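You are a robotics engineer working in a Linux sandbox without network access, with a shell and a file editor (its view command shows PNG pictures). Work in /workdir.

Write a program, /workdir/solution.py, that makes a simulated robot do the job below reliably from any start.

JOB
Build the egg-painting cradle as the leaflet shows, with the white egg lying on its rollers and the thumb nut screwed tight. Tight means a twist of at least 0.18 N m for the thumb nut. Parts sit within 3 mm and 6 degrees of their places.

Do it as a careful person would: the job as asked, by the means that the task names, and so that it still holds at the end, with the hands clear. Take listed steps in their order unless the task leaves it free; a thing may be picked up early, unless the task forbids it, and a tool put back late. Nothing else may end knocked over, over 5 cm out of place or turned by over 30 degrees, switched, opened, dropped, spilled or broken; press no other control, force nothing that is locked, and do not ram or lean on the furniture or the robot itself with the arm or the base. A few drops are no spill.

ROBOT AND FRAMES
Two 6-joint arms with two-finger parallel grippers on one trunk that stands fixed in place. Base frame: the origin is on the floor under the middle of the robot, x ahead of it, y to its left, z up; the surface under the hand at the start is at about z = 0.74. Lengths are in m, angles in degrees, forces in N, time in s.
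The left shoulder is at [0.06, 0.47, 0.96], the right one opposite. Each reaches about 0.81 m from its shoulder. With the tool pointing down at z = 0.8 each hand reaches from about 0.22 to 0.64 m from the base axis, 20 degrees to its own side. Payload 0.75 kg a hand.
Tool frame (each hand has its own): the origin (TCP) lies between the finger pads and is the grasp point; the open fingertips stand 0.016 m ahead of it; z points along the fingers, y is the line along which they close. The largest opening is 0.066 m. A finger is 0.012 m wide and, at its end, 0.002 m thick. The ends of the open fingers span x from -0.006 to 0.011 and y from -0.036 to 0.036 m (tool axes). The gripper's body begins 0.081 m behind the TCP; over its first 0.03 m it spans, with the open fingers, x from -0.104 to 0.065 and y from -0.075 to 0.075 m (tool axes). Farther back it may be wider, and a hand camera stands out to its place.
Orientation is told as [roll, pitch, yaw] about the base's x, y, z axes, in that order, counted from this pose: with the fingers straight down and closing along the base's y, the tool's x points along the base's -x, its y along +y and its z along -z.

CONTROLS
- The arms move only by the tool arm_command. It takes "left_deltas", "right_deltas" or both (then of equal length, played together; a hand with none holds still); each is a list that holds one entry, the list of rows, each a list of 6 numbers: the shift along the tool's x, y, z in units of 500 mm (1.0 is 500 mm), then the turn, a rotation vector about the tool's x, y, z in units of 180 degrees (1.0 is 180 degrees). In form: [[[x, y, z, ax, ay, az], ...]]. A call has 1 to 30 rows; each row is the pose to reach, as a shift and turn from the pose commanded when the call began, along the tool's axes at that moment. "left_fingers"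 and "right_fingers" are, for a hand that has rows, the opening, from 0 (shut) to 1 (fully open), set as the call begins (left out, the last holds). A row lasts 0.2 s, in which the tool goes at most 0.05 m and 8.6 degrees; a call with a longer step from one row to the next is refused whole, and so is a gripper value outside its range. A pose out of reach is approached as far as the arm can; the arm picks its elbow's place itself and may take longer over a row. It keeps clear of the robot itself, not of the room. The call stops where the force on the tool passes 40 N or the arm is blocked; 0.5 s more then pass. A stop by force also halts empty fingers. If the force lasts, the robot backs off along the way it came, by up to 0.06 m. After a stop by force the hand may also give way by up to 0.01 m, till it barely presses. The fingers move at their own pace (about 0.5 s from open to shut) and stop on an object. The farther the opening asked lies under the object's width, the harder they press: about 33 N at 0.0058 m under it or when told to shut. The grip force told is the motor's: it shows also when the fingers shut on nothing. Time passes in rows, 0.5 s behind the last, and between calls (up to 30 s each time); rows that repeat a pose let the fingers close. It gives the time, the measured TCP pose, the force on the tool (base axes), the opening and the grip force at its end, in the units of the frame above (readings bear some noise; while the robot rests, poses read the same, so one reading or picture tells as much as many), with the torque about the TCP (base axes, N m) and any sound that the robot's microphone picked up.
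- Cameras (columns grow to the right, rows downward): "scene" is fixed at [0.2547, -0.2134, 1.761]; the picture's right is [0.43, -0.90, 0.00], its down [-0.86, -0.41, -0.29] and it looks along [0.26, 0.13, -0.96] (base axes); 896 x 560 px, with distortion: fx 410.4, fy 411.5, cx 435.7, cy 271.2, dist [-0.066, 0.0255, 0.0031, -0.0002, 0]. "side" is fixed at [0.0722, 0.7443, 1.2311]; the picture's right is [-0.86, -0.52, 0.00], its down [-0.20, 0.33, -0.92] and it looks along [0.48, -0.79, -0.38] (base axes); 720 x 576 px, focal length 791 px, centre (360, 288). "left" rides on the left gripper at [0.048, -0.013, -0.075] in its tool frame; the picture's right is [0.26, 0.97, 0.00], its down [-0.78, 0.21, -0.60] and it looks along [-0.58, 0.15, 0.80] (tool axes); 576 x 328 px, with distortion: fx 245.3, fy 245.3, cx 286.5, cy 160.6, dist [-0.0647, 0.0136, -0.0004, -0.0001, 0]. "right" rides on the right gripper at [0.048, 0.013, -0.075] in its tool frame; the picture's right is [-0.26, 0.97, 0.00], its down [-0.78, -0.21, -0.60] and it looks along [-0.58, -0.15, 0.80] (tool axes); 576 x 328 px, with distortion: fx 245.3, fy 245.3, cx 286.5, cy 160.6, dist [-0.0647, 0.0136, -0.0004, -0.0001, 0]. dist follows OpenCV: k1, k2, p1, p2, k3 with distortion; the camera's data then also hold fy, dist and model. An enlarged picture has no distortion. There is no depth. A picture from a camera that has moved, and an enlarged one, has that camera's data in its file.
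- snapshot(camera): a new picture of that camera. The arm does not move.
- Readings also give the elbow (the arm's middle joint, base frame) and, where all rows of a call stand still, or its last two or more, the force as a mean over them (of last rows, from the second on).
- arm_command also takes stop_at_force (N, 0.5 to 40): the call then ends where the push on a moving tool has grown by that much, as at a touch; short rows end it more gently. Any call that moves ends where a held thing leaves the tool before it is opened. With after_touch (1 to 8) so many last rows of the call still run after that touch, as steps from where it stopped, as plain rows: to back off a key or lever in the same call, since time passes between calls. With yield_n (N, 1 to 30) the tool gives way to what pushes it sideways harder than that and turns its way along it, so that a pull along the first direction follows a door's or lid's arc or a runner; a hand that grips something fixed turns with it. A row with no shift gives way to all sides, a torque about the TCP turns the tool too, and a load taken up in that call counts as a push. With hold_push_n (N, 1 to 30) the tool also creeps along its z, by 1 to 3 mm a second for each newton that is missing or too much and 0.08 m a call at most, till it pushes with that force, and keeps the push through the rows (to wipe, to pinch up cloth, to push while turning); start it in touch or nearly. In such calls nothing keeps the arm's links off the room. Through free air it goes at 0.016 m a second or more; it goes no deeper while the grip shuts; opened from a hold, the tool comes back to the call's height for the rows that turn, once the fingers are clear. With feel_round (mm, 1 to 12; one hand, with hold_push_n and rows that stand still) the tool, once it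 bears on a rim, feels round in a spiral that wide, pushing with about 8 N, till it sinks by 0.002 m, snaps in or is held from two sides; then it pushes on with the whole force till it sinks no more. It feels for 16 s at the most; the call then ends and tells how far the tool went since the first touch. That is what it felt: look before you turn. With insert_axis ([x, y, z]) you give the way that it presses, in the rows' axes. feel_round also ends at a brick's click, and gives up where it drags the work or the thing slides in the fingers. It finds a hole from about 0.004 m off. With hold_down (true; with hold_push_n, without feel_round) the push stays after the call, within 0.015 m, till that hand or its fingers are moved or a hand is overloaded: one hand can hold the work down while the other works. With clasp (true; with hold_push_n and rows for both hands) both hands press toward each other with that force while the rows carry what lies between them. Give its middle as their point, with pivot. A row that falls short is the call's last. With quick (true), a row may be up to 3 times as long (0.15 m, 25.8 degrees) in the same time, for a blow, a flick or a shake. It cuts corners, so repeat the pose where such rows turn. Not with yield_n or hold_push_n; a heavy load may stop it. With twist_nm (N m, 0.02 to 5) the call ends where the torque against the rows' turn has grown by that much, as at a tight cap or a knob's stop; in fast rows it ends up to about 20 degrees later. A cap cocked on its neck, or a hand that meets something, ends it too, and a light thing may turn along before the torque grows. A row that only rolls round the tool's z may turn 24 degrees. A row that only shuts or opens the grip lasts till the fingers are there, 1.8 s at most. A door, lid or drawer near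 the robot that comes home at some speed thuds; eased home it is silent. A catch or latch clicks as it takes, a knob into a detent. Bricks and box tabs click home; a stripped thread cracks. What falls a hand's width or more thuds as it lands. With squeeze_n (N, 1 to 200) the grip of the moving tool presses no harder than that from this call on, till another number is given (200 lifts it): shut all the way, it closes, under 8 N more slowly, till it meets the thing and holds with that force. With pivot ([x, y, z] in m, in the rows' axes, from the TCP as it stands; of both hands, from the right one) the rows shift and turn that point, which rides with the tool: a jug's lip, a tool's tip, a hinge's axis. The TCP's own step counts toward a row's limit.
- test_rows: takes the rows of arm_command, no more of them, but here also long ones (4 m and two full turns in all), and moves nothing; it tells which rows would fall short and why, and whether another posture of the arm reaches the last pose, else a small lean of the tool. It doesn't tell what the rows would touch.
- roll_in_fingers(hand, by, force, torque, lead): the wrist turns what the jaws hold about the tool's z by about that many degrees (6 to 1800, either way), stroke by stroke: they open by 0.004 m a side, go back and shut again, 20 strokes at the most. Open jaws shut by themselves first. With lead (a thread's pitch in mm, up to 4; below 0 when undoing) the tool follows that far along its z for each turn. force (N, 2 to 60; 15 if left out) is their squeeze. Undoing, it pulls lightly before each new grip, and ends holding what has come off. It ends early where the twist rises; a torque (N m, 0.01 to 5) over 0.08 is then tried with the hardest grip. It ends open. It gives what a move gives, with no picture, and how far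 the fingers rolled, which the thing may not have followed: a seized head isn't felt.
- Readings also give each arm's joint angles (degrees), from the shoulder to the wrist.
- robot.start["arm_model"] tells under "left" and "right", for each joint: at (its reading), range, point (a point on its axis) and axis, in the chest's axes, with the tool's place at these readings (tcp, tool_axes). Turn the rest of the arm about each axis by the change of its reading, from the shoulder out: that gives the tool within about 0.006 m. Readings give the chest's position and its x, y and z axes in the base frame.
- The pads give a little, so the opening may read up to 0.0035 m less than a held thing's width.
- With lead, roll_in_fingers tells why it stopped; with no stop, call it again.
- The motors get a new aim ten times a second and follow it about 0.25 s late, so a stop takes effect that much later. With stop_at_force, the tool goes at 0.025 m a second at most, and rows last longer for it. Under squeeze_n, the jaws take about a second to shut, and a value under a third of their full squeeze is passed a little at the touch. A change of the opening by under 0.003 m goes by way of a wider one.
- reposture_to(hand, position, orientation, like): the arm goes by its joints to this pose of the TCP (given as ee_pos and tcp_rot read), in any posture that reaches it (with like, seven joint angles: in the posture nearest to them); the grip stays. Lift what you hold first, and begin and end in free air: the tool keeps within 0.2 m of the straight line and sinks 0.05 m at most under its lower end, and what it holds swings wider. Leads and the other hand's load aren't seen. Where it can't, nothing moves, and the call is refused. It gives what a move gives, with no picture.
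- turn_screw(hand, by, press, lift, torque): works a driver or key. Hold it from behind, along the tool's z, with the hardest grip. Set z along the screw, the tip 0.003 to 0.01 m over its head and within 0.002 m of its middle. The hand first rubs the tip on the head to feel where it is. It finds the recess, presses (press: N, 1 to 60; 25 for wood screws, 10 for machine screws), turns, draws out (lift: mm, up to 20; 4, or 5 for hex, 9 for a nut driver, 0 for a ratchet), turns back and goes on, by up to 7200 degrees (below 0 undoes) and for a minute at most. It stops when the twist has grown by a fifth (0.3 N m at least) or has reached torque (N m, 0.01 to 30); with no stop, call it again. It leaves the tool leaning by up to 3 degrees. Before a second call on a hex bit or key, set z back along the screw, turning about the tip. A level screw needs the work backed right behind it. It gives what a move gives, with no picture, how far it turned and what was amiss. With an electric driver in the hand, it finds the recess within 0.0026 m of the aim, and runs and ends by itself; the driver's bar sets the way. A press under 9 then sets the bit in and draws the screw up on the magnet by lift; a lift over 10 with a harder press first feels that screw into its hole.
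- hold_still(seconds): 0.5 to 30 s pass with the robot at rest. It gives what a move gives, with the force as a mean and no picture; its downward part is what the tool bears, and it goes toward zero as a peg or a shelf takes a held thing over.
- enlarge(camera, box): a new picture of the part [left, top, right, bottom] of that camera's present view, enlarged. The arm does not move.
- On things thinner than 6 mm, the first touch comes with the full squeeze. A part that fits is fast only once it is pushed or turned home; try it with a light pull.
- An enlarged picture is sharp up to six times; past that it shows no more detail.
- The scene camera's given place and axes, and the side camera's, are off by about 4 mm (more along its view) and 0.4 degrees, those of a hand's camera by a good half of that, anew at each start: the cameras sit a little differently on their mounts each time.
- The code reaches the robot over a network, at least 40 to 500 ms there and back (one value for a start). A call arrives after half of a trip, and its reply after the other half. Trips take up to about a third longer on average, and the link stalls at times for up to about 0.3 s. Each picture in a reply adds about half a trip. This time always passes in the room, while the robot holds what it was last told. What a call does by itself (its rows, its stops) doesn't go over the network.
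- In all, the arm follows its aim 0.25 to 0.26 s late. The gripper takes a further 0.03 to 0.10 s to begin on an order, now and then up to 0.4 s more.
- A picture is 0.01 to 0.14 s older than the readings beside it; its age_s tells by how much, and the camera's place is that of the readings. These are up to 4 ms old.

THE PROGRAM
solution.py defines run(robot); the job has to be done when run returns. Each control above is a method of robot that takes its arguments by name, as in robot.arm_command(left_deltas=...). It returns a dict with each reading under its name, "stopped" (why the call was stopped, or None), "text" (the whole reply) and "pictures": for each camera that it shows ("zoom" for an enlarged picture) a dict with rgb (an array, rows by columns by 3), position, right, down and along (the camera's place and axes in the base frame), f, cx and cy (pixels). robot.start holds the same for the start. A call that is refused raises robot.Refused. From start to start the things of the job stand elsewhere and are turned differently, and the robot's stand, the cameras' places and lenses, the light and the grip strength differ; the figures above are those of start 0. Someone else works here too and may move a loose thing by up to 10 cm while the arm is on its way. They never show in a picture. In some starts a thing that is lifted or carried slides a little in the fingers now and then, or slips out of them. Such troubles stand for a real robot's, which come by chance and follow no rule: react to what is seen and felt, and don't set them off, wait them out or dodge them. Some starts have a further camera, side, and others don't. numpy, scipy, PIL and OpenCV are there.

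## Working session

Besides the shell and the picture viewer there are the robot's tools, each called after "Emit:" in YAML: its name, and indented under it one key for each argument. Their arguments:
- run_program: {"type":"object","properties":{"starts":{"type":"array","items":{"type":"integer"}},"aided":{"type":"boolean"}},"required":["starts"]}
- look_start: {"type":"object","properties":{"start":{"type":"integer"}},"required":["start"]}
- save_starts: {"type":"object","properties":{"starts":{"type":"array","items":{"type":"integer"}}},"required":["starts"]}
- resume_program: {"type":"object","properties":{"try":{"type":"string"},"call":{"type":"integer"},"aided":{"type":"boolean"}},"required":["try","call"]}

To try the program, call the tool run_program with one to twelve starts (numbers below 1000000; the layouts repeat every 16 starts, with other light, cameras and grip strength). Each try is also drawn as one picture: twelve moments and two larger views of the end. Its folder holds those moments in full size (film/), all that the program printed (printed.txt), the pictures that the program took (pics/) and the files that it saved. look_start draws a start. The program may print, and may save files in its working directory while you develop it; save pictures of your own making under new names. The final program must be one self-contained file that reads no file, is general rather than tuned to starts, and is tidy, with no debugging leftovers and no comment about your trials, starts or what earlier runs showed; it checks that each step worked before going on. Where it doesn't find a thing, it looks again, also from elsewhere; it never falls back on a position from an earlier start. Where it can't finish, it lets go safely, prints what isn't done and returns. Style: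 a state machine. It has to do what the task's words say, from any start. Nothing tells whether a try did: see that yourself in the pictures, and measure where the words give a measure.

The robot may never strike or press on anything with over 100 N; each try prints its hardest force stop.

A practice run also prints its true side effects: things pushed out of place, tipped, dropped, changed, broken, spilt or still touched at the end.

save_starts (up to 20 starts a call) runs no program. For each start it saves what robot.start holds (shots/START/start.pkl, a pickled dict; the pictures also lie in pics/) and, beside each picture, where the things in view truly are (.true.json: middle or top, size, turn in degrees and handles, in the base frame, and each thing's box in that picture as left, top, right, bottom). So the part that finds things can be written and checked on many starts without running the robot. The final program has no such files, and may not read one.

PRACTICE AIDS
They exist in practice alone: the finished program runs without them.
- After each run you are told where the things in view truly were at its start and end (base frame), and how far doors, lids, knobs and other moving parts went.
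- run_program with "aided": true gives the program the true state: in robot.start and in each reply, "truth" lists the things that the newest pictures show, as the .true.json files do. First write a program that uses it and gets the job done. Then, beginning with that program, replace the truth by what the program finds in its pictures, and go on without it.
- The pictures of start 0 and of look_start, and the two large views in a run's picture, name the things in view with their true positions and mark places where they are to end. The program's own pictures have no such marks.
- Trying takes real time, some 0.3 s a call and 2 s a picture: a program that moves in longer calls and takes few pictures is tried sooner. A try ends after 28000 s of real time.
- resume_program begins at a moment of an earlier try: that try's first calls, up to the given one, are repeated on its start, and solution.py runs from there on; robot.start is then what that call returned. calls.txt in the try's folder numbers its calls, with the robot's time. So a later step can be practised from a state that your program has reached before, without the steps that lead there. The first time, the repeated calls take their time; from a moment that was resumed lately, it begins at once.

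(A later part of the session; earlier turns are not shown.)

```bash
cd /workdir && cat src/80_builder*
```

```text
# ---------------------------------------------------------------- the state machine

PATIENCE = 9
TIGHT, AMPLY_TIGHT = 0.2, 0.35
FULL_RUN = 360 * THREAD / PITCH


class Builder:
    """Each state does one step, checks that it worked, and gives the next state."""

    def __init__(self, robot):
        self.robot, self.parts = robot, kit()
        self.arms = [Arm(robot, side) for side in ("left", "right")]
        self.bench = Bench(robot, self.arms)
        self.planner = Planner(self.bench)
        self.part, self.arm = self.parts[0], self.arms[0]
        self.plan = self.origin = self.place = self.hold = self.span = None
        self.setbacks = collections.Counter()
        self.calibrated, self.surveys, self.goes, self.turned, self.twist = False, 0, 0, 0, 0.0

    def run(self):
        state = self.survey
        while state:
            try:
                state = state()
            except (Trouble, self.robot.Refused) as trouble:
                print(f"{self.part.name}: {trouble}")
                self.setbacks[self.part] += 1
                excess = self.setbacks[self.part] - PATIENCE
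                state = self.recover if excess < 3 else self.let_go if excess < 5 else self.report

    # ---- helpers

    @property
    def other(self):
        return self.arms[1 - self.arms.index(self.arm)]

    @property
    def hopeless(self):
        return self.setbacks[self.part] > PATIENCE

    @property
    def missing(self):
        return [part for part in self.parts if part not in self.bench.known]

    @property
    def astray(self):
        """Whether the part is missing after a mishap, so that it may have rolled far."""
        return self.setbacks[self.part] > 0 and self.part in self.missing

    @property
    def seating(self):
        """Whether the part is bound for its seat, and not for a resting place."""
        return self.part.at(self.place.T).is_at(self.part.seat, 3, 1)

    def seat(self, part):
        return Place(self.bench.base.T @ part.seat, part.depth, part.sweep)

    def aim(self):
        """The part's seat; that of a roller or the egg gives a little lengthwise, to line up with the rollers already in."""
        seat = self.seat(self.part)
        offsets = [seat.T[:3, 0] @ (other.T - seat.T)[:3, 3] for other in self.bench.seated if other.axis is self.part.axis is X]
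        return seat._replace(T=seat.T @ shift(np.clip(np.mean(offsets or [0]), -1.2 * MM, 1.2 * MM)))

    def sits(self):
        """Whether the part is well within the tolerance of its seat, the nut anywhere on its thread. If so, it counts as seated."""
        part, seat = self.part, self.seat(self.part).T
        run_down = np.clip((seat - part.T)[2, 3], 0, THREAD * MM if part.sweep else 0)
        if part.is_at(shift(z=-run_down) @ seat, 2.4, 4.8):
            self.bench.seated.append(part)
        return part in self.bench.seated

    def go(self, arm, q):
        if self.bench.watcher is arm:
            self.bench.watcher = None
        if np.abs(q - arm.q).max() > 1:
            arm.follow(self.planner.path(arm, q), 0.8 if arm.held else 1.5)

    def park(self, *arms, inward=0):
        for arm in arms:
            self.go(arm, arm.parked + inward * arm.sign * np.eye(6)[0])

    def watch(self, arm, other_eye):
        """Brings the arm's camera to where it sees the part from another side than the other eye. False if it can't."""
        q = self.planner.watching_posture(arm, self.part, other_eye[:3, 3])
        if q is not None:
            self.go(arm, q)
            if arm.opening < FULL_OPENING:
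                arm.set_fingers(FULL_OPENING)
            self.bench.watcher = arm
        return q is not None

    def see(self, doubt, variants=shift([0])):
        """Looks at the part, and if need be once more, with more doubt."""
        before = self.part.T
        for widening in (1, 2.5):
            fit = self.bench.look(self.arm, self.part, widening * doubt, variants)
            if self.bench.credit(fit, self.part) > SEEN:
                break
            self.part.T = before
        else:
            raise Trouble("it isn't where it was")
        if fit.expected[self.bench.base] > 150 and fit.share(self.bench.base) < 0.25:
            raise Trouble("the base isn't where it was")
        return fit

    def see_loose(self, doubt, variants=shift([0])):
        """Looks at the part where it lies, and makes sure which way round it is."""
        part, views = self.part, self.see(doubt, variants).views
        self.bench.refit(views, [part], [part.T, part.T @ part.double], spread(1, 2))

    def see_held(self, swings=(0,)):
        """Looks at the part in the fingers, where it may have slid, or swung by about one of these angles.

        The pads keep all but the egg square to themselves.
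        """
        part, T = self.part, self.arm.T @ shift(z=8 * MM)
        if self.arm.width < EMPTY:
            raise Trouble("it has slipped out")
        part.T = nudged(part.T, np.r_[0, 0, 0, np.cross((part.T @ self.plan.grip.T)[:3, 1], T[:3, 1])])
        askew = 4 if part.name == "egg" else 0.8
        self.see(spread((3.5, 2, 3.5), (askew, 5, askew), T[:3, :3]), inverse(part.T) @ T @ turn(Y, swings) @ inverse(T) @ part.T)

    def goal(self, height=0.0):
        """Where the part is to be, or that far above. Places are kept in the base's axes, since the base may slide."""
        return shift(z=height) @ self.bench.base.T @ self.place.T

    def tool_for(self, height):
        return self.goal(height) @ inverse(self.part.T) @ self.arm.T

    def way_in(self):
        """The tool's poses along the part's entry, which leans and slides toward the arm's shoulder."""
        (lean, track), depth = self.part.entry if self.place.depth else CROSSWISE, self.place.depth
        foot = pose(self.goal(depth - self.part.half[2])[:3, 3], self.bench.base.T[:3, :3])
        toward = np.array([-1, -self.arm.sign, 1])
        return foot @ pose(track * toward * MM) @ turn(unit(np.cross(Z, toward)), lean) @ inverse(foot) @ self.tool_for(depth)

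    def height(self):
        return (self.part.T - self.goal())[2, 3]

    def wheel(self, axis, hold, start, end, drift=np.zeros(3)):
        """Turns the hand clockwise about the z of a pose, from one angle to another, and shifts it by drift a degree."""
        angles = np.linspace(start, end, 2 + int(abs(end - start) / 4.5))[1:]
        poses = pose(np.outer(angles, drift)) @ axis @ turn(Z, -angles) @ hold
        self.arm.follow(self.arm.model.joints(poses), free=self.arm.opening > 0)

    def stroke(self, steps):
        """Grips the nut, turns it step by step, lets go and turns back. Gives the twists felt if it stood fast, else None.

        A nut that stands fast prises the jaws apart with its corners; turning on would only work them off it.
        """
        arm, nut, bench, span = self.arm, self.part, self.bench, self.span
        if bench.look(arm).share(bench.base, *bench.seated) < 0.25:
            raise Trouble("the cradle isn't where it was")
        arm.settle(nut.T @ self.hold, 4, 1.4)
        arm.set_fingers(0)
        if not arm.grips(28 * MM):
            raise Trouble("the fingers missed it")
        axis, twists, narrowest = shift(z=(arm.T - nut.T @ self.hold)[2, 3]) @ nut.T, [], arm.width
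        homeward = np.clip(0.2 * (bench.board.T @ nut.seat - nut.T)[:3, 3], -1.5 * MM, 1.5 * MM) * [1, 1, 0]
        for angle in np.linspace(0, span, steps + 1)[1:]:
            self.wheel(axis, self.hold, angle - span / steps, angle, homeward / span)
            twists.append(arm.twist())
            narrowest = min(narrowest, arm.width)
            fast = twists[-1] > AMPLY_TIGHT or arm.width > narrowest + 0.55 * MM
            if fast or not arm.grips(28 * MM):
                break
        arm.ease()
        arm.set_fingers(NUT_OPENING)
        self.turned += angle
        nut.T = shift(z=-min(PITCH * MM * angle / 360, nut.T[2, 3] - TABLE - NUT_HOME * MM)) @ nut.T
        self.wheel(shift(z=4 * MM) @ nut.T, self.hold, angle, 0)
        return twists if fast else None

    # ---- finding things

    def survey(self):
        """Finds everything anew from above. The arms wait elsewhere each time, so as to hide something else."""
        bench = self.bench
        self.park(*self.arms, inward=35 * (self.surveys % 2))
        self.surveys += 1
        bench.known = list(bench.seated)
        views = bench.overview()
        bench.find_board(views)
        bench.recheck(views)
        bench.find_parts(views, self.missing)
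        if self.astray:
            bench.find_parts(bench.overview((-0.62, 0.62)), self.missing, FAR_SIDE)
        return self.choose if self.calibrated else self.calibrate

    def calibrate(self):
        """Lets each hand's camera see the board from several sides, to learn where the hand truly is."""
        board = self.bench.board
        for arm in self.arms:
            shares = []
            for q in self.planner.varied_outlooks(arm, apply(board.T, [-0.03, -0.1 * arm.sign, 0]), 6):
                self.go(arm, q)
                shares.append(self.bench.look(arm).share(board))
            self.park(arm)
            if sum(share > 0.6 for share in shares) < 4:
                arm.model = Calibration(*arm.model.nominal)
                raise Trouble(f"the {arm.side} hand's camera doesn't find the board")
        self.calibrated = True
        return self.choose

    def choose(self):
        left = [part for part in self.parts if part not in self.bench.seated]
        self.part = (left + self.parts[-1:])[0]
        if self.hopeless:
            return self.leave
        if not left:
            return self.inspect if self.twist else self.steady
        return self.locate if self.part in self.bench.known and self.surveys % 4 < 3 else self.look_around

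    def look_around(self):
        """Searches the table with the hands' cameras, when the surveys miss the part or keep mistaking it."""
        bench = self.bench
        bench.known = [part for part in bench.known if part is not self.part]
        for arm in self.arms:
            for x, y in [(0.35, 0.4)] + [(0.35, 0.68), (0.6, 0.68)] * self.astray + [(0.6, 0.4), (0.6, 0.1), (0.35, 0.1)]:
                for q in self.planner.varied_outlooks(arm, np.array([x, -y * arm.sign, TABLE]), 1):
                    arm.opening = FULL_OPENING
                    self.go(arm, q)
                    bench.find_parts(bench.look(arm).views, self.missing, FAR_SIDE if self.astray else NEAR_SIDE)
                if self.part in bench.known:
                    return self.locate
            self.park(arm)
        raise Trouble("it isn't to be found")

    def locate(self):
        """Gets the part's pose from above and, with the nearer hand that can, from the side."""
        for self.arm in sorted(self.arms, key=lambda arm: arm.sign * self.part.position[1]):
            self.park(self.other)
            if self.watch(self.arm, self.bench.scene):
                break
        part = self.part
        self.bench.follow_board()
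        if self.setbacks[part]:
            part.variants = np.concatenate([part.variants, inverse(part.T) @ part.leaning(part.T @ part.variants[:2])])
        sight = Rotation.align_vectors([self.bench.scene[:3, 3] - part.position], [Z])[0].as_matrix()
        self.see_loose(spread((3.5, 3.5, 9), (9, 9, 5), sight), part.variants)
        part.variants = shift([0])
        self.surveys = 0
        return self.choose if self.sits() else self.think

    # ---- moving a part

    def think(self):
        part = self.part
        self.planner.make_room(part)
        self.plan = self.planner.transfer(part, part.T, self.aim())
        if not self.plan:
            self.setbacks[part] += 1
            self.plan = self.planner.relay(part, self.aim())
        if not self.plan:
            return self.push
        self.plan = self.plan._replace(place=self.plan.place.moved(inverse(self.bench.base.T)))
        return self.approach

    def push(self):
        """Slides a part that no grip can get at into the open."""
        self.arm, track = self.planner.pushing(self.part)
        arm = self.arm
        self.park(self.other)
        arm.opening = NEARLY_SHUT
        self.go(arm, arm.model.joints(drawn_back(track[0], HOVER + 8 * MM)))
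        self.see(spread(2, 4))
        arm.settle(drawn_back(track[0], 12 * MM), 2, 2)
        arm.follow(arm.model.joints(track), 0.12, free=False)
        arm.line(drawn_back(arm.T, HOVER))
        return self.survey

    def approach(self):
        """Brings the open hand over the part, and makes sure that the part is still there."""
        part, plan, self.arm = self.part, self.plan, self.plan.arm
        planned, self.hold = part.T, inverse(part.T) @ plan.pick
        self.park(self.other)
        self.arm.opening = plan.grip.opening
        self.go(self.arm, self.arm.model.joints(drawn_back(plan.pick, HOVER)))
        self.see(spread(2, 4))
        if part.is_at(planned, 6, 10):
            return self.grip
        self.setbacks[part] += 1
        return self.leave if self.hopeless else self.think

    def grip(self):
        part, arm, grip = self.part, self.arm, self.plan.grip
        T = part.T @ self.hold
        arm.settle(drawn_back(T, 9 * MM), 3, 0.3 * (grip.opening - grip.width) / MM)
        arm.settle(T, 3, 1.0)
        arm.set_fingers(0)
        if not arm.grips(grip.width):
            raise Trouble("the fingers missed it")
        arm.held, part.T, self.goes = part, T @ inverse(grip.T), 0
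        self.origin = Place(part.T, part.depth if gap([part], [self.bench.board, self.bench.base]) < -3 * MM else 0.0)
        arm.line(shift(z=HOVER) @ arm.T)
        return self.carry

    def carry(self):
        """Takes the part over its place, or over another if it has swung so far in the fingers that the hand can't reach that.

        The hand's own camera tells only of a gross swing; the fine measure is taken with the other hand's help.
        """
        part, arm = self.part, self.arm
        self.goes, believed = self.goes + 1, part.T
        self.see_held(range(-75, 76, 25) if self.goes > 1 else [0])
        if part.is_at(believed, 8, 12):
            part.T = believed
        hold = inverse(part.T) @ arm.T
        wanted = [] if self.goes > 2 or self.hopeless else [self.plan.place.moved(self.bench.base.T)]
        for place in itertools.chain(wanted, [self.origin], self.planner.resting_places(part)):
            T = self.planner.placing(arm, part, place, [hold], self.plan.grip.parting)[1]
            if T is not None:
                break
        else:
            return self.let_go
        self.place = place._replace(T=inverse(self.bench.base.T) @ T @ inverse(hold))
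        self.park(self.other)
        self.go(arm, arm.model.joints(self.tool_for(place.depth + 22 * MM)))
        self.watch(self.other, arm.T @ arm.model.camera)
        self.see_held()
        arm.line(self.tool_for(place.depth + 12 * MM))
        return self.enter

    def enter(self):
        """Lines the part up just over its place and rubs it over the rim, lightly at first, till it goes in."""
        arm, depth = self.arm, self.place.depth
        for attempt in range(5):
            arm.line(shift(z=2.5 * MM) @ self.way_in()[0])
            self.see_held()
            arm.settle(self.way_in()[0], 4, 0.8)
            if not depth:
                return self.lower
            arm.follow(arm.model.joints(shift(z=-0.7 * attempt * MM) @ self.way_in()[1:]), 0.03, free=False)
            if 3 * MM < self.height() < depth - 2.8 * MM:
                arm.line(shift(z=1 * MM - self.height()) @ arm.T, 0.1, free=False)
            if self.height() < 0.6 * depth:
                return self.lower
        raise Trouble("it doesn't go in")

    def lower(self):
        """Rights the part and sets it down, and again if it has come to rest askew.

        The egg lies straight only if it and the rollers, which have play lengthwise, are all well lined up.
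        """
        part, aim = self.part, np.zeros(3)
        for play in np.linspace(0.5, 1.1, 7) if part.axis is X else (1.8, 1.8):
            for height, low_enough in ((1, 0.7), (-2, 1.5), (-3, 0)):
                self.arm.line(pose(aim) @ self.tool_for(height * MM), 0.15, free=False)
                if self.height() < low_enough * MM:
                    break
            self.see_held()
            length = self.goal()[:3, 0]
            miss = length @ (part.T - self.goal())[:3, 3]
            if not self.seating or part.is_at(self.goal(min(self.height(), 2 * MM)), 1.8, 5) and abs(miss) < play * MM:
                break
            aim -= 0.4 * np.clip(miss, -1.5 * MM, 1.5 * MM) * length
        if not part.is_at(self.goal(), *((3.5, 6) if self.seating else (8, 15))):
            raise Trouble("it isn't down in its place")
        if self.place.sweep:
            self.wheel(self.goal(-2 * MM), inverse(self.goal()) @ self.arm.T, 0, self.place.sweep)
        return self.release

    def release(self):
        part, arm = self.part, self.arm
        arm.ease()
        arm.held = None
        arm.set_fingers(max(self.plan.grip.parting, arm.width + 5 * MM))
        arm.line(drawn_back(arm.T, HOVER))
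        self.see_loose(spread(2, 4))
        if not self.sits():
            if self.seating:
                raise Trouble("it doesn't sit right")
            self.setbacks[part] += not part.is_at(self.bench.base.T @ self.plan.place.T, 20, 30)
        return self.choose

    # ---- screwing the nut down

    def steady(self):
        """One hand holds the loose base down; the other comes over the nut."""
        nut, bench = self.part, self.bench
        nut.T = shift(z=(nut.T - self.seat(nut).T)[2, 3]) @ self.seat(nut).T
        self.origin = Place(nut.T)
        self.park(*self.arms)
        self.arm, self.hold, self.span = self.planner.screwing(nut)
        swept = [body for T in nut.T @ turn(Z, np.linspace(-self.span, 0, 5)) @ self.hold for body in self.arm.bodies(T, NUT_OPENING)]
        helper = self.other
        rim = apply(bench.base.T, MM * np.array([(x, -74 * helper.sign, BASE_TOP) for x in (-55, -15, 35)]))
        T = self.planner.pressing(helper, rim, self.planner.obstacles() + swept)
        if T is not None:
            helper.opening = NEARLY_SHUT
            self.go(helper, helper.model.joints(drawn_back(T, HOVER + 8 * MM)))
            helper.line(shift(z=6 * MM) @ T)
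            helper.press(T, 22)
        self.arm.opening = NUT_OPENING
        self.go(self.arm, self.arm.model.joints(drawn_back(nut.T @ self.hold, HOVER)))
        bench.look(self.arm)
        self.arm.line(shift(z=4 * MM) @ nut.T @ self.hold)
        return self.screw

    def screw(self):
        """Runs the nut down, a stroke at a time."""
        if self.turned > 2 * FULL_RUN:
            self.turned = FULL_RUN
            return self.inspect
        if np.linalg.norm((self.part.T - self.origin.T)[:2, 3]) > 10 * MM:
            raise Trouble("the cradle has slid")
        return self.tighten if self.stroke(1 + self.span // 19) else self.screw

    def tighten(self):
        """Slow strokes, till the nut has stood fast twice, and once with twist enough."""
        twists = []
        for count in range(6):
            felt = self.stroke(self.span // 5)
            if not felt:
                return self.screw
            twists += felt[-2:]
            if count and max(twists) > TIGHT:
                self.twist = max(twists)
                return self.inspect
        raise Trouble("the fingers slip before it is tight")

    # ---- ending, and going wrong

    def clear(self):
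        """Takes the empty hands off whatever they touch."""
        for arm in (self.arm, self.other):
            if not arm.held and gap(arm.bodies(arm.T, arm.width), self.bench.obstacles(), 15 * MM) < 15 * MM:
                if not arm.opening:
                    arm.ease()
                    arm.set_fingers(arm.width + 10 * MM)
                arm.line(drawn_back(arm.T, HOVER + 10 * MM))

    def inspect(self):
        """Looks the finished cradle over from above and from both sides."""
        bench, nut = self.bench, self.part
        self.clear()
        self.park(*self.arms)
        bench.find_board(bench.overview())
        self.watch(self.arm, bench.scene)
        self.watch(self.other, self.arm.T @ self.arm.model.camera)
        bench.seated.remove(nut)
        self.twist, twist = 0.0, self.twist
        views = self.see(spread((1, 1, 2), 1.5)).views
        if np.linalg.norm((nut.T - self.seat(nut).T)[:2, 3]) > 3 * MM:
            raise Trouble("it isn't on the stud")
        bench.seated.append(nut)
        if not twist or nut.position[2] > TABLE + (NUT_HOME + 1.4) * MM:
            raise Trouble("it isn't screwed down yet")
        self.twist = twist
        for part in self.parts[:-1]:
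            as_put, best = (bench.refit(views, [part], [part.T], doubt)[0][0] for doubt in (spread(0.4, 1), spread(1.5, 3)))
            if best < 0.25 or best > as_put + 0.1 and not part.is_at(self.seat(part).T, 3, 6):
                bench.seated.remove(part)
        return self.leave

    def recover(self):
        """Lifts a part that is still in the fingers for another go; else clears the hands and starts from a new survey."""
        arm = self.arm
        if arm.held and arm.width > EMPTY:
            if gap([arm.held], self.bench.obstacles(arm.held), 15 * MM) < 15 * MM:
                arm.line(shift(z=HOVER) @ arm.T)
            return self.carry if self.goes < 3 else self.let_go
        arm.held = None
        self.clear()
        return self.leave if self.hopeless else self.survey

    def let_go(self):
        """Without relying on sight, takes a held part back to where the fingers shut on it, and opens them there."""
        arm = self.arm
        if arm.held:
            T = self.origin.T @ self.plan.grip.T
            self.park(self.other)
            self.go(arm, arm.model.joints(shift(z=HOVER) @ T))
            arm.line(T, free=False)
            arm.held = None
        return self.recover

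    def leave(self):
        self.park(*self.arms)
        return self.report

    def report(self):
        undone = [f"the {part.name} isn't in its place" for part in self.parts if part not in self.bench.seated]
        undone += ["the thumb nut isn't tight"] * (not self.twist)
        print("Not done: " + "; ".join(undone) if undone else f"Done: the cradle is built and its nut took {self.twist:.2f} N m.")


def run(robot):
    Builder(robot).run()
```

```bash
cd /workdir && cat src/70_planning* src/55_parts*
```

```text
# ---------------------------------------------------------------- choosing grips and paths

Plan = collections.namedtuple("Plan", "cost arm grip pick place")
HOVER, LEEWAY, NUT_OPENING, NEARLY_SHUT = 30 * MM, 20 * MM, 42 * MM, 4 * MM


class Place(collections.namedtuple("Place", "T depth sweep", defaults=(0.0, 0))):
    def moved(self, T):
        return self._replace(T=T @ self.T)


def strain(q):
    """The cost of a posture: it grows near a stretched elbow, a straight wrist and the joints' ends."""
    _, shoulder, elbow, forearm, pitch, roll = np.moveaxis(q, -1, 0)
    room = np.stack([(elbow - 25) / 55, (150 - elbow) / 20, (68 - shoulder) / 6, (pitch - 14) / 20, (120 - pitch) / 15,
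                     (150 - np.abs(forearm)) / 40, (168 - np.abs(roll)) / 20])
    return np.where(room.min(0) > 0, 3 * (np.clip(1 - room, 0, 1) ** 2).sum(0), np.inf)


def drawn_back(T, distance):
    """The tool's pose moved as steeply upward as it can go without a finger nearing what lies between them."""
    way = unit(Z - T[2, 1] * T[:3, 1] - 0.3 * T[:3, 2])
    return shift(*(distance * way)) @ T


class Planner:
    def __init__(self, bench):
        self.bench, self.fences = bench, [Body("fence", [solid]) for solid in fence_shape()]

    def obstacles(self, *but):
        return self.bench.obstacles(*but) + self.fences

    def make_room(self, part):
        """Moves a fence out as far as a part has rolled, since there can be no wall before that."""
        for fence, side in zip(self.fences, (-1, 1)):
            beyond = (side * apply(part.T, part.cloud)[:, 1]).max() - FENCE * MM
            fence.T = shift(y=side * max(beyond, side * fence.position[1]))

    def tightness(self, arm, T, opening, obstacles):
        """The cost of the open hand's nearness to things at T and on the way to it."""
        hands = [b for d in (0, 12 * MM, HOVER) for b in arm.bodies(drawn_back(T, d), opening)]
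        tips = gap(hands[1:3], obstacles, 3 * MM)
        rest = gap(hands[:1] + hands[3:], obstacles, 10 * MM) if tips > 0.7 * MM else 0
        return (1 - tips / (3 * MM)) ** 2 + 3 * (1 - rest / (10 * MM)) ** 2 if rest > 2 * MM else np.inf

    def best_pose(self, arm, poses, costs, opening, obstacles, bound):
        best = bound, None
        for k in np.argsort(costs):
            if costs[k] >= best[0]:
                break
            cost = costs[k] + self.tightness(arm, poses[k], opening, obstacles)
            if cost < best[0]:
                best = cost, poses[k]
        return best

    def hand_poses(self, arm, part, place, holds):
        """For each hold and each alike turn of the part at its place: the tool's pose and its cost before obstacles."""
        poses = place.T @ part.alike @ np.array(holds)[:, None]
        costs = np.full(poses.shape[:2], np.inf)
        corners = np.vstack([solid.corners for solid in arm.palm.solids])
        clear = (poses[..., 2, 2] < -0.15) & ((poses[..., 2, :3] @ corners.T).min(-1) + poses[..., 2, 3] > TABLE + 2 * MM)
        if clear.any():
            costs[clear] = strain(arm.model.joints(poses[clear]))
        costs = np.max([np.roll(costs, k, 1) for k in range(1 + place.sweep // ALIKE_STEP)], axis=0)
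        return poses, costs + (1 + poses[..., 2, 2]) + 1.5 * poses[..., 2, 1] ** 2

    def placing(self, arm, part, place, holds, opening, bound=10.0):
        """The cost and the tool's pose for the best of these holds on the part at its place; the pose may be None."""
        poses, costs = self.hand_poses(arm, part, place, holds)
        return self.best_pose(arm, poses.reshape(-1, 4, 4), costs.ravel(), opening, self.obstacles(part), bound)

    def transfer(self, part, start, place, bound=12.0):
        """The cheapest way to take the part from the pose start to a place in one grip, or None."""
        obstacles, holds, best = self.obstacles(part), [grip.T for grip in part.grips], None
        for arm in self.bench.arms:
            (picks, pick_costs), (ends, end_costs) = (self.hand_poses(arm, part, at, holds) for at in (Place(start), place))
            least = pick_costs.min(1) + end_costs.min(1) + [grip.cost for grip in part.grips]
            for k in np.argsort(least):
                if least[k] >= bound - 0.1:
                    break
                grip = part.grips[k]
                second, end = self.best_pose(arm, ends[k], end_costs[k], grip.parting, obstacles,
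                                             bound - grip.cost - pick_costs[k].min())
                if end is not None:
                    first, pick = self.best_pose(arm, picks[k], pick_costs[k], grip.opening, obstacles, bound - grip.cost - second)
                    if pick is not None:
                        bound = first + second + grip.cost
                        best = Plan(bound, arm, grip, pick, place)
        return best

    def resting_places(self, part):
        """Where the part can be set down for a while: in a free slot, or on a clear patch of the table."""
        bench = self.bench
        if part.name.endswith("plate"):
            slot = bench.base.T @ shift(y=-2 * part.seat[1, 3]) @ part.seat
            if gap([part.at(slot)], [other for other in bench.known if other is not part]) > 0:
                yield Place(slot, part.depth)
        for x, y in itertools.product((0.32, 0.4), (0, 0.15, -0.15, 0.38, -0.4)):
            for rest in part.rests:
                poses = shift(x, y, TABLE - apply(rest, part.cloud)[:, 2].min()) @ turn(Z, np.arange(0, 360, 45)) @ rest
                if gap([part.at(T) for T in poses], bench.obstacles(bench.table, part), 8 * MM) >= 8 * MM:
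                    yield from map(Place, poses)

    def onward(self, part, T, seat):
        """The cost of taking the part from T to its seat; if one grip won't do, a guess by how nearly it is or can be set upright."""
        plan = self.transfer(part, T, seat)
        if plan:
            return plan.cost
        upright = shift(*T[:2, 3], TABLE + part.half[2]) @ turn(Z, heading(T[:3, 0]))
        return 20 - 6 * T[2, 2] - 3 * bool(self.transfer(part, T, Place(upright)))

    def relay(self, part, seat):
        """A first move for a part that no single grip takes to its seat, or None."""
        bound, best = 36.0, None
        for count, place in enumerate(self.resting_places(part)):
            first = None if part.is_at(place.T, 30, 30) else self.transfer(part, part.T, place, min(bound, 12.0))
            cost = first.cost + self.onward(part, place.T, seat) if first else np.inf
            if cost < bound:
                bound, best = cost, first
            if bound < 3 + (count / 30) ** 2:
                break
        return best

    def screwing(self, nut):
        """The arm that is to turn the nut, its hold at the start of a stroke, and the stroke's angle."""
        holds, bound, best = [grip.T for grip in grips((0, 0, 3), 28, 5, range(0, 58, 3))], 10.0, None
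        for arm, (stroke, cost) in itertools.product(self.bench.arms, ((90, 0), (70, 0.35), (50, 0.65), (40, 0.95))):
            more, T = self.placing(arm, nut, Place(nut.T, 0, stroke), holds, NUT_OPENING, bound - cost)
            if T is not None:
                bound, best = cost + more, (arm, inverse(nut.T) @ T, stroke)
        if not best:
            raise Trouble("no hand can turn it")
        return best

    def pressing(self, arm, points, obstacles):
        """A pose in which the shut fingertips rest on one of the points, clear of the obstacles, or None."""
        poses = np.array([grip.T for point in points for yaw in range(0, 360, 20)
                          for grip in grips(point / MM, 0, 0, range(0, 51, 10), yaw)])
        costs = strain(arm.model.joints(poses)) + 3 * (1 + poses[:, 2, 2])
        T = self.best_pose(arm, shift(z=8 * MM) @ poses, costs, NEARLY_SHUT, obstacles, 10.0)[1]
        return None if T is None else shift(z=-8 * MM + 5.5 * MM * abs(T[2, 0])) @ T

    def pushing(self, part):
        """An arm and its track, on which the fingertips push a hemmed-in part to where it can be gripped."""
        obstacles, cloud = self.obstacles(part), apply(part.T, part.cloud) - part.position
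        ways = np.pad(np.vstack([circle(length, sides=12) for length in (0.04, 0.08, 0.13)]), ((0, 0), (0, 1)))
        for way in sorted(ways, key=lambda way: np.linalg.norm(way + 0.03 * X) + 9 * gap([part.at(pose(way) @ part.T)], obstacles)):
            slide = pose(np.linspace(0, way, 10))
            poses = slide @ part.T
            if gap(map(part.at, shift(z=2 * MM) @ poses), obstacles) < -MM or not self.transfer(part, poses[-1], Place(poses[-1])):
                continue
            rear = (cloud @ unit(way))[np.abs(cloud @ np.cross(Z, unit(way))) < 8 * MM].min()
            behind = part.position + np.outer(rear - MM * np.array([7, 12]), unit(way)) + (cloud[:, 2].min() + 1.5 * MM) * Z
            passed = [body.at(T @ body.T) for T in inverse(slide[::3]) for body in obstacles]
            for arm in sorted(self.bench.arms, key=lambda arm: arm.sign * part.position[1]):
                T = self.pressing(arm, behind, passed + [part.at(shift(z=8 * MM) @ part.T)])
                if T is not None and strain(arm.model.joints(slide @ T)).max() < np.inf:
                    return arm, slide @ T
        raise Trouble("no hand can get at it")

    def room(self, arm, q):
        """How near the hand and what it holds would come to other things, if nearer than they should on their way."""
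        T, held = arm.model.tool(q), arm.held
        load = [held.at(T @ inverse(arm.T) @ held.T)] if held else []
        return gap(arm.bodies(T, max(arm.opening, arm.width)) + load, self.obstacles(held) + self.bench.hands(arm), LEEWAY)

    def path(self, arm, goal):
        """Joint angles that lead to the goal: low with a load if that can be, else in an arch that clears everything."""
        count = 3 + int(np.abs((goal - arm.q) / [2, 2, 3, 7, 7, 12]).max())
        direct, best = np.linspace(arm.q, goal, count), (-np.inf, None)
        if arm.held:
            cost, path = min((self.low_path(arm, direct, bulge) for bulge in (0, 0.06, 0.12)), key=lambda option: option[0])
            if cost < np.inf:
                return [*path, goal]
        for rise in (0, 3, 6, 10, 15, 22):
            path = direct - rise * np.eye(6)[1]
            least = min(self.room(arm, q) for q in path[1:-1])
            best = max(best, (least, [path[0], path[-1], goal] if rise else [goal]), key=lambda option: option[0])
            if least >= LEEWAY:
                break
        return best[1]

    def low_path(self, arm, direct, bulge):
        """A cost and a path that bends toward the robot and keeps the held part so low that it can't fall far."""
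        hold, ends = apply(inverse(arm.T), arm.held.position), direct[[0, -1]]
        start, end = (apply(T, hold) for T in arm.model.tool(ends))
        way = np.linspace(0, 1, max(len(direct), 3 + int((np.linalg.norm(end - start) + 2 * bulge) / LEEWAY)))[:, None]
        postures, track = ends[0] + way * (ends[1] - ends[0]), start + way * (end - start) - bulge * np.sin(np.pi * way) * X
        needs = np.min([np.minimum(self.room(arm, q) - MM + 0.2 * np.linalg.norm(track - point, axis=1), LEEWAY)
                        for q, point in zip(ends, (start, end))], axis=0)
        for q, point, need in list(zip(postures, track, needs))[1:-1]:
            point[2] = TABLE + 25 * MM
            while point[2] < TABLE + 0.25 and self.room(arm, arm.model.reaching(q, hold, point)) < need:
                point[2] += 10 * MM
        track[:, 2] = (track[:, 2] - 25 * MM * np.maximum(np.abs(way - way.T) * (len(way) - 1) - 1, 0)).max(1)
        path = np.array([arm.model.reaching(q, hold, point) for q, point in zip(postures, track)])
        if strain(path).max() == np.inf or any(self.room(arm, q) < 0.7 * need for q, need in zip(path, needs)):
            return np.inf, None
        return np.linalg.norm(np.diff(track, axis=0), axis=1) @ (track[1:, 2] - TABLE) ** 2, path

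    def outlooks(self, arm, point, tilts):
        """Postures from which the hand's camera sees the point, with the hand well clear of everything."""
        bearing, tilt, roll = np.array(list(itertools.product(range(-105, 106, 15), tilts, range(0, 360, 45)))).T
        cameras = pose(point) @ turn(Z, bearing) @ turn(Y, 180 - tilt) @ turn(Z, roll) @ shift(z=-0.3) @ turn(X, -12)
        poses = cameras @ inverse(arm.model.camera)
        joints = arm.model.joints(poses)
        easy = (strain(joints) < 0.3) & (np.abs(joints[:, 3]) < 75) & (poses[:, 2, 2] < -0.5)
        air = self.obstacles() + self.bench.hands(arm) + [self.bench.table.at(shift(z=TABLE + 0.06))]
        return np.array([q for q, T in zip(joints[easy], poses[easy])
                         if gap(arm.bodies(T, FULL_OPENING) + [arm.forearm_at(q)], air, 45 * MM) >= 45 * MM])

    def varied_outlooks(self, arm, point, count):
        joints = self.outlooks(arm, point, (15, 45))
        chosen = sorted(joints, key=lambda q: np.abs(q[3:] - [0, 70, 0]).sum())[:1]
        while 0 < len(chosen) < count:
            apart = np.linalg.norm((joints - np.array(chosen)[:, None]) * [2, 2, 2, 1.5, 2, 1], axis=2).min(0)
            chosen.append(joints[apart.argmax()])
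        return chosen[:1] + sorted(chosen[1:], key=lambda q: q[5])

    def watching_posture(self, arm, part, other_eye):
        """Where the hand sees most of the part, and across the other eye's line of sight."""
        def merit(q):
            eye = (arm.model.tool(q) @ arm.model.camera)[:3, 3]
            across = np.linalg.norm(np.cross(unit(eye - part.position), unit(other_eye - part.position)))
            return self.bench.exposure(part, eye, arm) + across - np.abs(q - arm.q).sum() / 1500

        return max(self.outlooks(arm, part.position, (55, 70)), key=merit, default=None)
# ---------------------------------------------------------------- the parts, and how they can be gripped

Grip = collections.namedtuple("Grip", "T width opening parting cost")
ALIKE_STEP = 10

# Ways into a place: the part's lean, and the track of its foot (mm along, across and above the rim).
# A leaning plate leads with one corner, which catches first at the slot's side and then at its end.
Entry = collections.namedtuple("Entry", "lean track")
CORNER_FIRST = Entry(4.5, ((-2.3, -1.9, 3.5), (-2.3, -1.9, -1), (-2.3, 2.5, -2), (-2.3, 0.5, -3), (3.2, 0, -4), (0, 0, -6)))
CROSSWISE = Entry(0, ((0, 0, 2.5), (0, 0, -1.5), (0, 1.3, -2), (0, -1.3, -3), (1.3, 0, -3.5), (-1.3, 0, -4), (0, 0, -5)))


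def grips(point, width, depth, tilts, yaw=0, cost=0.0, spare=14):
    """Tool poses in a part's axes: leaning by each tilt, with the fingertips depth mm beyond the point."""
    above = shift(*np.multiply(point, MM)) @ turn(Z, yaw)
    back = shift(-2.5 * MM, 0, (depth - FINGERTIP) * MM)
    widths = np.array([width, width + spare, width + min(spare, 8.5)]) * MM
    return [Grip(above @ turn(Y, -tilt) @ DOWN @ turn(Z, flip) @ back, *widths, cost) for tilt in tilts for flip in (0, 180)]


class Part(Body):
    """A loose part.

    seat: its pose on the base; depth, entry: how far and how it goes in; alike, axis: the turns that leave it the same;
    mark: the solid whose colour gives it away; rests: the other ways in which it can lie; sweep: the turn that it gets at its seat;
    double: the pose, in its own axes, that is most easily mistaken for the true one; variants: all that the pictures allow.
    """

    def __init__(self, name, solids, colour, seat, depth, grips_, alike=turn(Z, [0]), axis=None, rests=(), sweep=0,
                 double=turn(Z, 180), entry=CROSSWISE):
        super().__init__(name, solids)
        self.seat, self.depth, self.entry, self.grips, self.axis = seat, depth * MM, entry, grips_, axis
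        self.alike = alike if axis is None else (alike[:, None] @ turn(axis, np.arange(0, 360, ALIKE_STEP))).reshape(-1, 4, 4)
        self.mark = next(solid for solid in solids if MATERIALS[solid.material] == colour)
        self.rests = [turn(X, roll) @ turn(Y, pitch) for roll, pitch in ((0, 0), *rests)]
        self.sweep, self.double, self.variants = sweep, double, shift([0])

    def telling(self, doubt):
        if self.axis is None:
            return doubt
        spin = np.r_[0, 0, 0, self.T[:3, :3] @ self.axis]
        return doubt - np.outer(spin, spin @ doubt)

    def leaning(self, poses):
        """Each of the poses tipped to six sides about the mark, as when it lies partly on another thing."""
        tips = np.pad(circle(0.55, sides=6), ((0, 0), (3, 1)))
        return np.concatenate([nudged(T @ pose(self.mark.centre), tips) for T in poses]) @ pose(-self.mark.centre)

    def off(self, T):
        """How far it is from the pose T: the shift, and the least angle to any pose alike."""
        axis = self.axis
        if axis is None:
            return self.position - T[:3, 3], np.degrees(np.linalg.norm(difference(self.T, T @ self.alike)[:, 3:], axis=1).min())
        return self.position - T[:3, 3], min(angle_between(self.T[:3, :3] @ axis, A[:3, :3] @ axis) for A in T @ self.alike)

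    def is_at(self, T, mm, degrees):
        away, angle = self.off(T)
        return np.linalg.norm(away) < mm * MM and angle < degrees


def kit():
    """The parts in the leaflet's order."""
    tilts, either_way = range(-75, 76, 5), turn(Z, [0, 180])

    def seat(x, y, z, yaw=0):
        return shift(x * MM, y * MM, z * MM) @ turn(Z, yaw)

    def plate(name, y):
        holds = (grips((0, 0, 6), 8, 12, tilts) + grips((0, 0, 0), 8, 6, range(90, 271, 15), cost=1)
                 + grips((9.15, 0, 24), 45.7, 0, range(-130, 131, 5), yaw=90, cost=3, spare=4.6)
                 + grips((0, 0, -24), 40, 1, range(50, 151, 10), yaw=90, cost=1.5, spare=10))
        return Part(name, plate_shape(), "blue", seat(SLOT_X, y, BASE_TOP - PLATE_SHOULDER), 12, holds, either_way,
                    rests=((90, 0), (0, 45), (0, 90), (180, 0)), double=shift(z=12 * MM) @ turn(X, 180), entry=CORNER_FIRST)

    def roller(name, x, colour, **options):
        shaft, *wheels = roller_shape(colour == "red")
        finger, rims = Body("finger", finger_shape()), Body("wheels", wheels)
        holds = [grip for along in (-47, -37, -31, -2, 0, 2, 31, 37, 47) for depth, spare, cost in ((7, 14, 0), (4, 9, 1.5))
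                 for grip in grips((along, 0, 0), 6, depth, range(-50, 51, 10), cost=cost + abs(along) / 100, spare=spare)
                 if gap([finger.at(grip.T @ shift(y=3 * MM))], [rims]) > -0.7 * MM]
        holds += grips((0, 0, 4.5), 34, 0, [0], yaw=90, cost=1.5)
        return Part(name, [shaft] + wheels, colour, seat(x, 0, 63, -90), 12, holds, axis=X, **options)

    def guide():
        holds = [grip for x in (40, 10, -5, -20, -38) for depth, spare, cost in ((3, 14, 0), (2, 7, 2))
                 for grip in grips((x, 0, 2), 24, depth, tilts, cost=cost + abs(10 - x) / 30, spare=spare)]
        holds += [grip._replace(T=turn(X, 90) @ grip.T) for grip in grips((-10, 0, 6), 10, 2, tilts[::3], cost=2)]
        holds += [grip for y in (-9.15, 9.15) for grip in grips((GUIDE_HOLE_X, y, 2), 5.7, 0, range(-40, 41, 10), cost=4, spare=8)]
        return Part("pen guide", guide_shape(), "orange", seat(POST_X - GUIDE_HOLE_X, 0, POST_TOP + 5), 9.5, holds,
                    turn(X, [0, 180]), rests=((45, 0), (90, 0)))

    def nut():
        holds = (grips((0, 0, 2), 28, 5, range(0, 76, 5)) + grips((0, 0, 1), 28, 1, range(80, 181, 10), cost=1)
                 + grips((0, 0, -8.7), 16, 4, range(130, 181, 10), cost=4, spare=8))
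        return Part("thumb nut", nut_shape(), "brass", seat(POST_X, 0, NUT_HOME + THREAD), 2.2, holds, axis=Z,
                    rests=((34, 0), (90, 0), (180, 0)), sweep=60, double=shift(z=4 * MM) @ turn(X, 180))

    return [plate("right plate", -SLOT_Y), plate("left plate", SLOT_Y),
            roller("plain roller", SLOT_X + NOTCH_X, "black", alike=either_way), roller("drive roller", SLOT_X - NOTCH_X, "red"),
            Part("egg", egg_shape(), "white", seat(SLOT_X, 0, 89.3, -90), 0,
                 grips((0, 0, 0), 44, 8, tilts[1::2]) + grips((0, 0, 0), 58, 8, [0], yaw=90, cost=3, spare=8), axis=X),
            guide(), nut()]
```

```bash
cd /workdir && cat src/58_search* && grep -n "deck" src/* && cat src/50_arm.py
```

```text
# ---------------------------------------------------------------- searching pictures by colour

NEAR_SIDE, FAR_SIDE = 0.65, 0.95


class Glance:
    """Every other pixel of a view, beside what the known bodies would show there. The table counts so far to each side."""

    SCATTER = np.array([1.1, 0.7, 0.7])

    def __init__(self, view, bodies, side=NEAR_SIDE):
        self.view, self.bodies = view, list(bodies)
        tones = view.tones[::2, ::2]
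        self.shape, tones = tones.shape[:2], tones.reshape(-1, 3)
        self.rays = view.rays(2.0 * np.indices(self.shape)[::-1].reshape(2, -1).T)
        self.depth, self.material = cast(bodies, view.eye, self.rays)[:2]
        x, y, _ = (view.eye + self.rays * np.minimum(self.depth, 9)[:, None]).T
        self.on_table = (0.18 < x) & (x < 0.82) & (np.abs(y) < side)
        ground = self.on_table & (self.material <= MATERIALS.index("teal"))
        light = np.median((tones - TONES[self.material])[ground], axis=0) if ground.any() else 0
        self.misfit = np.minimum((((tones - light)[:, None] - TONES) ** 2) @ self.SCATTER ** -2, 10)

    def add(self, body):
        depth, material = cast([body], self.view.eye, self.rays)[:2]
        self.material, self.depth = np.where(depth < self.depth, material, self.material), np.minimum(depth, self.depth)
        self.bodies.append(body)

    def gain(self, material, pixels=slice(None)):
        """How much better than the known bodies this material accounts for the pixels."""
        i = np.arange(len(self.rays))[pixels]
        counts = self.on_table[i] & (self.material[i] < MATERIALS.index("paper"))
        return (self.misfit[i, self.material[i]] - self.misfit[i, material]) * counts

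    def spots(self, material, least, most):
        """The pixels of each patch of this colour that nothing known accounts for, and whose area is within bounds."""
        mask = (self.gain(material) > 3).reshape(self.shape).astype(np.uint8)
        count, labels = cv2.connectedComponents(cv2.morphologyEx(mask, cv2.MORPH_OPEN, np.ones((2, 2))))
        areas = np.bincount(labels.ravel(), (2 * np.minimum(self.depth, 9) / self.view.f) ** 2)
        return [np.flatnonzero(labels == k) for k in np.argsort(-areas) if k and least < areas[k] < most]

    def ground(self, points):
        """The usual height of what is known to lie under the points."""
        eye = points.mean(0) + 0.12 * Z
        rays = unit(points - eye)
        return np.median(eye[2] + rays[:, 2] * cast(self.bodies, eye, rays)[0])

    def perches(self, part, poses):
        """The poses drawn toward the eye as far as the part would still lie on something, where there is such a thing."""
        for T in poses:
            raised = pose(np.outer(np.arange(0.14, 0.015, -0.01), unit(self.view.eye - T[:3, 3]))) @ T
            yield from itertools.islice((R for R in raised if gap([part.at(R)], self.bodies, MM) < MM), 1)

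    def score(self, part, T, pixels):
        """How much better the pixels would be accounted for with the part at T."""
        depth, material = cast([part.at(T)], self.view.eye, self.rays[pixels])[:2]
        seen = depth < self.depth[pixels] + 5 * MM
        return self.gain(material[seen], pixels[seen]) @ (2 * depth[seen] / self.view.f) ** 2

    def sightings(self, part, least):
        """For each spot of the part's colour and size, or at least that share of it: its ray and the pixels around it."""
        for spot in self.spots(part.mark.material, least * part.mark.radius ** 2, 9 * part.mark.radius ** 2)[:5]:
            ray, size = unit(self.rays[spot].mean(0)), part.radius / self.depth[spot].mean()
            outline = self.view.project(self.view.eye + self.rays[spot]).astype(np.float32)
            if cv2.minEnclosingCircle(outline)[1] < 1.2 * size * self.view.f:
                yield ray, np.flatnonzero(self.rays @ ray > np.cos(2.2 * size))

    def resting(self, part):
        """For each sighting, a score and the poses that would account for it best, of those in which the part rests on a level."""
        eye, mark = self.view.eye, part.mark
        turns = turn(Z, np.arange(0, 360, min(np.degrees(6 * MM / np.linalg.norm(part.cloud - mark.centre, axis=1).max()), 15)))
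        for ray, pixels in self.sightings(part, 0.25):
            scored, poses = [], []
            for rest in part.rests:
                corners, level = apply(rest, mark.corners - mark.centre), TABLE + 20 * MM
                for _ in range(3):
                    centre = eye + ray * (level - corners[:, 2].min() - eye[2]) / ray[2]
                    level = self.ground(centre + corners * [0.7, 0.7, 1])
                scored += [(self.score(part, T, pixels), T) for T in pose(centre) @ turns @ rest @ pose(-mark.centre)]
            scored.sort(key=lambda guess: -guess[0])
            for score, T in scored:
                resting_alike = [other for other in poses if np.allclose(other[2, :3], T[2, :3])]
                if score > 0.8 * scored[0][0] > 0 and not any(part.at(T).is_at(other, 20, 50) for other in resting_alike):
                    poses.append(T)
            if poses:
                yield scored[0][0], [*poses[:5], *self.perches(part, poses[:5])]

    def tumbled(self, part):
        """The same for a part that may lie any way up and half hidden, by a random search."""
        random, mark = np.random.default_rng(0), part.mark
        for ray, pixels in self.sightings(part, 0.08):
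            reach = cast(self.bodies, self.view.eye, ray[None])[0] - random.uniform(0, 0.06, (900, 1))
            centres = self.view.eye + reach * ray + random.normal(0, 0.2 * mark.radius, (900, 3))
            poses = pose(centres, Rotation.from_quat(random.normal(size=(900, 4))).as_matrix()) @ pose(-mark.centre)
            poses = sorted(poses, key=lambda T: -self.score(part, T, pixels))[:16]
            for size in np.geomspace(1, 0.2, 12):
                steps = np.pad(random.normal(0, size, (8, 6)) @ spread(5, 12), ((1, 0), (0, 0)))
                poses = [max(nudged(T, steps), key=lambda T: self.score(part, T, pixels)) for T in poses]
            yield max(self.score(part, T, pixels) for T in poses), poses
src/20_shapes.py:77:def deck_shape():
src/20_shapes.py:83:    """The room on either side of the deck, which the cameras hardly see and where there may be walls."""
src/60_bench.py:15:        self.leaflet, self.deck = Body("leaflet", leaflet_shape()), Body("deck", deck_shape())
src/60_bench.py:19:        return [b for b in (self.table, self.deck, self.board, self.base, self.leaflet, *self.known) if b not in but]
# ---------------------------------------------------------------- moving an arm

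DOWN = turn(Y, 180)
FULL_OPENING, EMPTY = 66 * MM, 2.5 * MM
STIFFNESS = np.array([200, 300, 250, 15, 60, 10])


class Trouble(Exception):
    """A step went wrong."""


def friction(q):
    """How far each joint trails its order: the middle and the half width of the band in which it sticks."""
    lever = levers(q)
    upper, fore = np.sin(np.radians([q[1] + 11.2, q[1] + q[2]]))
    middle = [0, -0.6 - 1.13 * upper + 0.18 * fore - lever[2], 0.58 - 0.75 * fore - 0.6 * lever[2],
              -2.5 * lever[3], -1.9 * lever[4], 0]
    half = [0.15, 0.16 + abs(0.56 * upper + 0.51 * fore + 0.66 * lever[2]), max(0.2, 0.36 * fore + 1.35 * lever[2] - 0.28),
            0.2, 0.28, 0.27]
    return np.array(middle), np.array(half)


def within_reach(start, end):
    """The postures, as few as a row's length allows, that lead from start to end."""
    step = difference(forward(end), forward(start))
    rows = max(np.linalg.norm(step[:3]) / 0.047, np.degrees(np.linalg.norm(step[3:])) / 8)
    return list(np.linspace(start, end, 2 + int(rows))[1:])


class Arm:
    """Moves by joint angles, ordering each joint ahead by what its friction holds back."""

    def __init__(self, robot, side):
        self.robot, self.side = robot, side
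        self.sign = 1 if side == "right" else -1
        self.mirror = np.array([self.sign, 1, 1, self.sign, 1, self.sign])
        self.shoulder = shift(0.06, -0.47 * self.sign, 0.96)
        self.parked = self.mirror * [-5, -25, 118, 0, 80, 0]
        self.opening, self.held = FULL_OPENING, None
        self.read(robot.start)
        self.ordered = self.q + friction(self.q)[0]
        lens = inverse(self.shoulder @ forward(self.q)) @ camera_pose(robot.start["pictures"][side])
        self.model = Calibration(self.shoulder, lens)
        self.palm, self.finger = Body("palm", palm_shape(lens)), Body("finger", finger_shape())
        self.forearm = Body("forearm", [Solid(box((-28, 28), (-32, 32), (-330, 25)), "unsure")])

    def read(self, reply):
        """Takes the joint angles, made finer by the tool's pose, and the fingers' opening."""
        self.reply, self.width = reply, reply[f"{self.side}_width"]
        q = self.mirror * np.delete(reply[f"{self.side}_joint angles"], 2)
        axes = Rotation.from_euler("xyz", reply[f"{self.side}_tcp_rot"], degrees=True).as_matrix()
        scale = inverse(spread(0.1, 0.04))
        miss = scale @ difference(pose(reply[f"{self.side}_ee_pos"], axes) @ DOWN, self.shoulder @ forward(q))
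        J = scale @ jacobian(q).T * np.radians(0.04)
        q = q + 0.04 * np.linalg.solve(J.T @ J + np.eye(6), J.T @ miss)
        if self.held:
            self.held.T = self.model.tool(q) @ inverse(self.T) @ self.held.T
        self.q = q

    @property
    def T(self):
        return self.model.tool(self.q)

    def bodies(self, T, opening):
        fingers = [self.finger.at(T @ np.diag([1, s, 1, 1]) @ shift(y=opening / 2)) for s in (-1, 1)]
        return [self.palm.at(T)] + fingers

    def forearm_at(self, q):
        return self.forearm.at(self.model.shoulder @ chain(q + self.model.zeros)[3])

    def order(self, postures):
        """Sends the arm through these joint angles, a row for each."""
        for first in range(0, len(postures), 30):
            batch = np.array(postures[first:first + 30])
            rows = difference(inverse(forward(self.ordered)) @ forward(batch), np.eye(4)) / np.repeat([0.5, np.pi], 3)
            fingers = float(np.clip(self.opening / FULL_OPENING, 0, 1))
            self.read(self.robot.arm_command(**{f"{self.side}_deltas": [rows.tolist()], f"{self.side}_fingers": fingers}))
            self.ordered = batch[-1]
            if self.reply["stopped"] or "out of reach" in self.reply["text"] or np.abs(self.q - self.ordered).max() > 12:
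                self.ordered = self.q + friction(self.q)[0]
                raise Trouble(f"the {self.side} arm stopped: {self.reply['stopped'] or 'it fell short'}")

    def follow(self, path, pace=1.0, free=True):
        """Runs along a path of joint angles, and ends with the joints at ease.

        Rows count from the order before, so what a move in free air misses corrects the record of that order.
        """
        postures, start = [], self.q
        for end in path:
            step = np.abs(np.radians(end - start) @ jacobian(np.array([start, (start + end) / 2, end]))).max(0)
            size = max(np.linalg.norm(step[:3]) / (24 * MM), np.degrees(np.linalg.norm(step[3:])) / 5,
                       np.abs(end - start).max() / 8)
            for q in np.linspace(start, end, 2 + int(size / pace))[1:]:
                middle, half = friction(q)
                postures += within_reach(postures[-1] if postures else self.ordered,
                                         q + middle + np.clip((end - start) / 0.04, -1, 1) * half)
            start = end
        self.order(postures + [postures[-1]] * 2 + [start + friction(start)[0]])
        if free:
            self.ordered = self.ordered + (0.5 if len(postures) > 8 else 0.2) * np.clip(self.q - start, -1.5, 1.5)

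    def line(self, T, pace=0.4, free=True):
        """Moves the tool straight to T."""
        step = difference(T, self.T)
        count = 1 + int(max(np.linalg.norm(step[:3]) / (10 * MM), np.degrees(np.linalg.norm(step[3:])) / 3))
        self.follow(self.model.joints(nudged(self.T, np.linspace(0, step, count + 1)[1:])), pace, free)

    def settle(self, T, tries, mm):
        """Moves to T again and again till the tool comes to rest near enough."""
        for _ in range(tries):
            self.line(T)
            if np.linalg.norm((self.T - T)[:3, 3] * [1, 1, 0.6]) < mm * MM:
                return

    def ease(self):
        """Takes the load off whatever the tool touches."""
        self.follow([self.q], free=False)

    def press(self, T, newtons):
        """Presses down at T, by ordering the joints as far beyond as they give way under that force."""
        q = self.model.joints(T)
        self.follow([q, q + np.degrees(newtons * levers(q) / STIFFNESS)], 0.2, free=False)

    def set_fingers(self, opening):
        self.opening = opening
        self.order([self.ordered])

    def grips(self, width):
        """Whether the shut fingers have something of this width between them."""
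        return max(width - 4.5 * MM, EMPTY) < self.width < width + 2 * MM

    def twist(self):
        """The torque against a clockwise turn about the vertical, as felt by the last joint, which has the least friction."""
        along = forward(self.q)[:3, 2]
        return along @ self.reply[f"{self.side}_torque"] / along[2]
```

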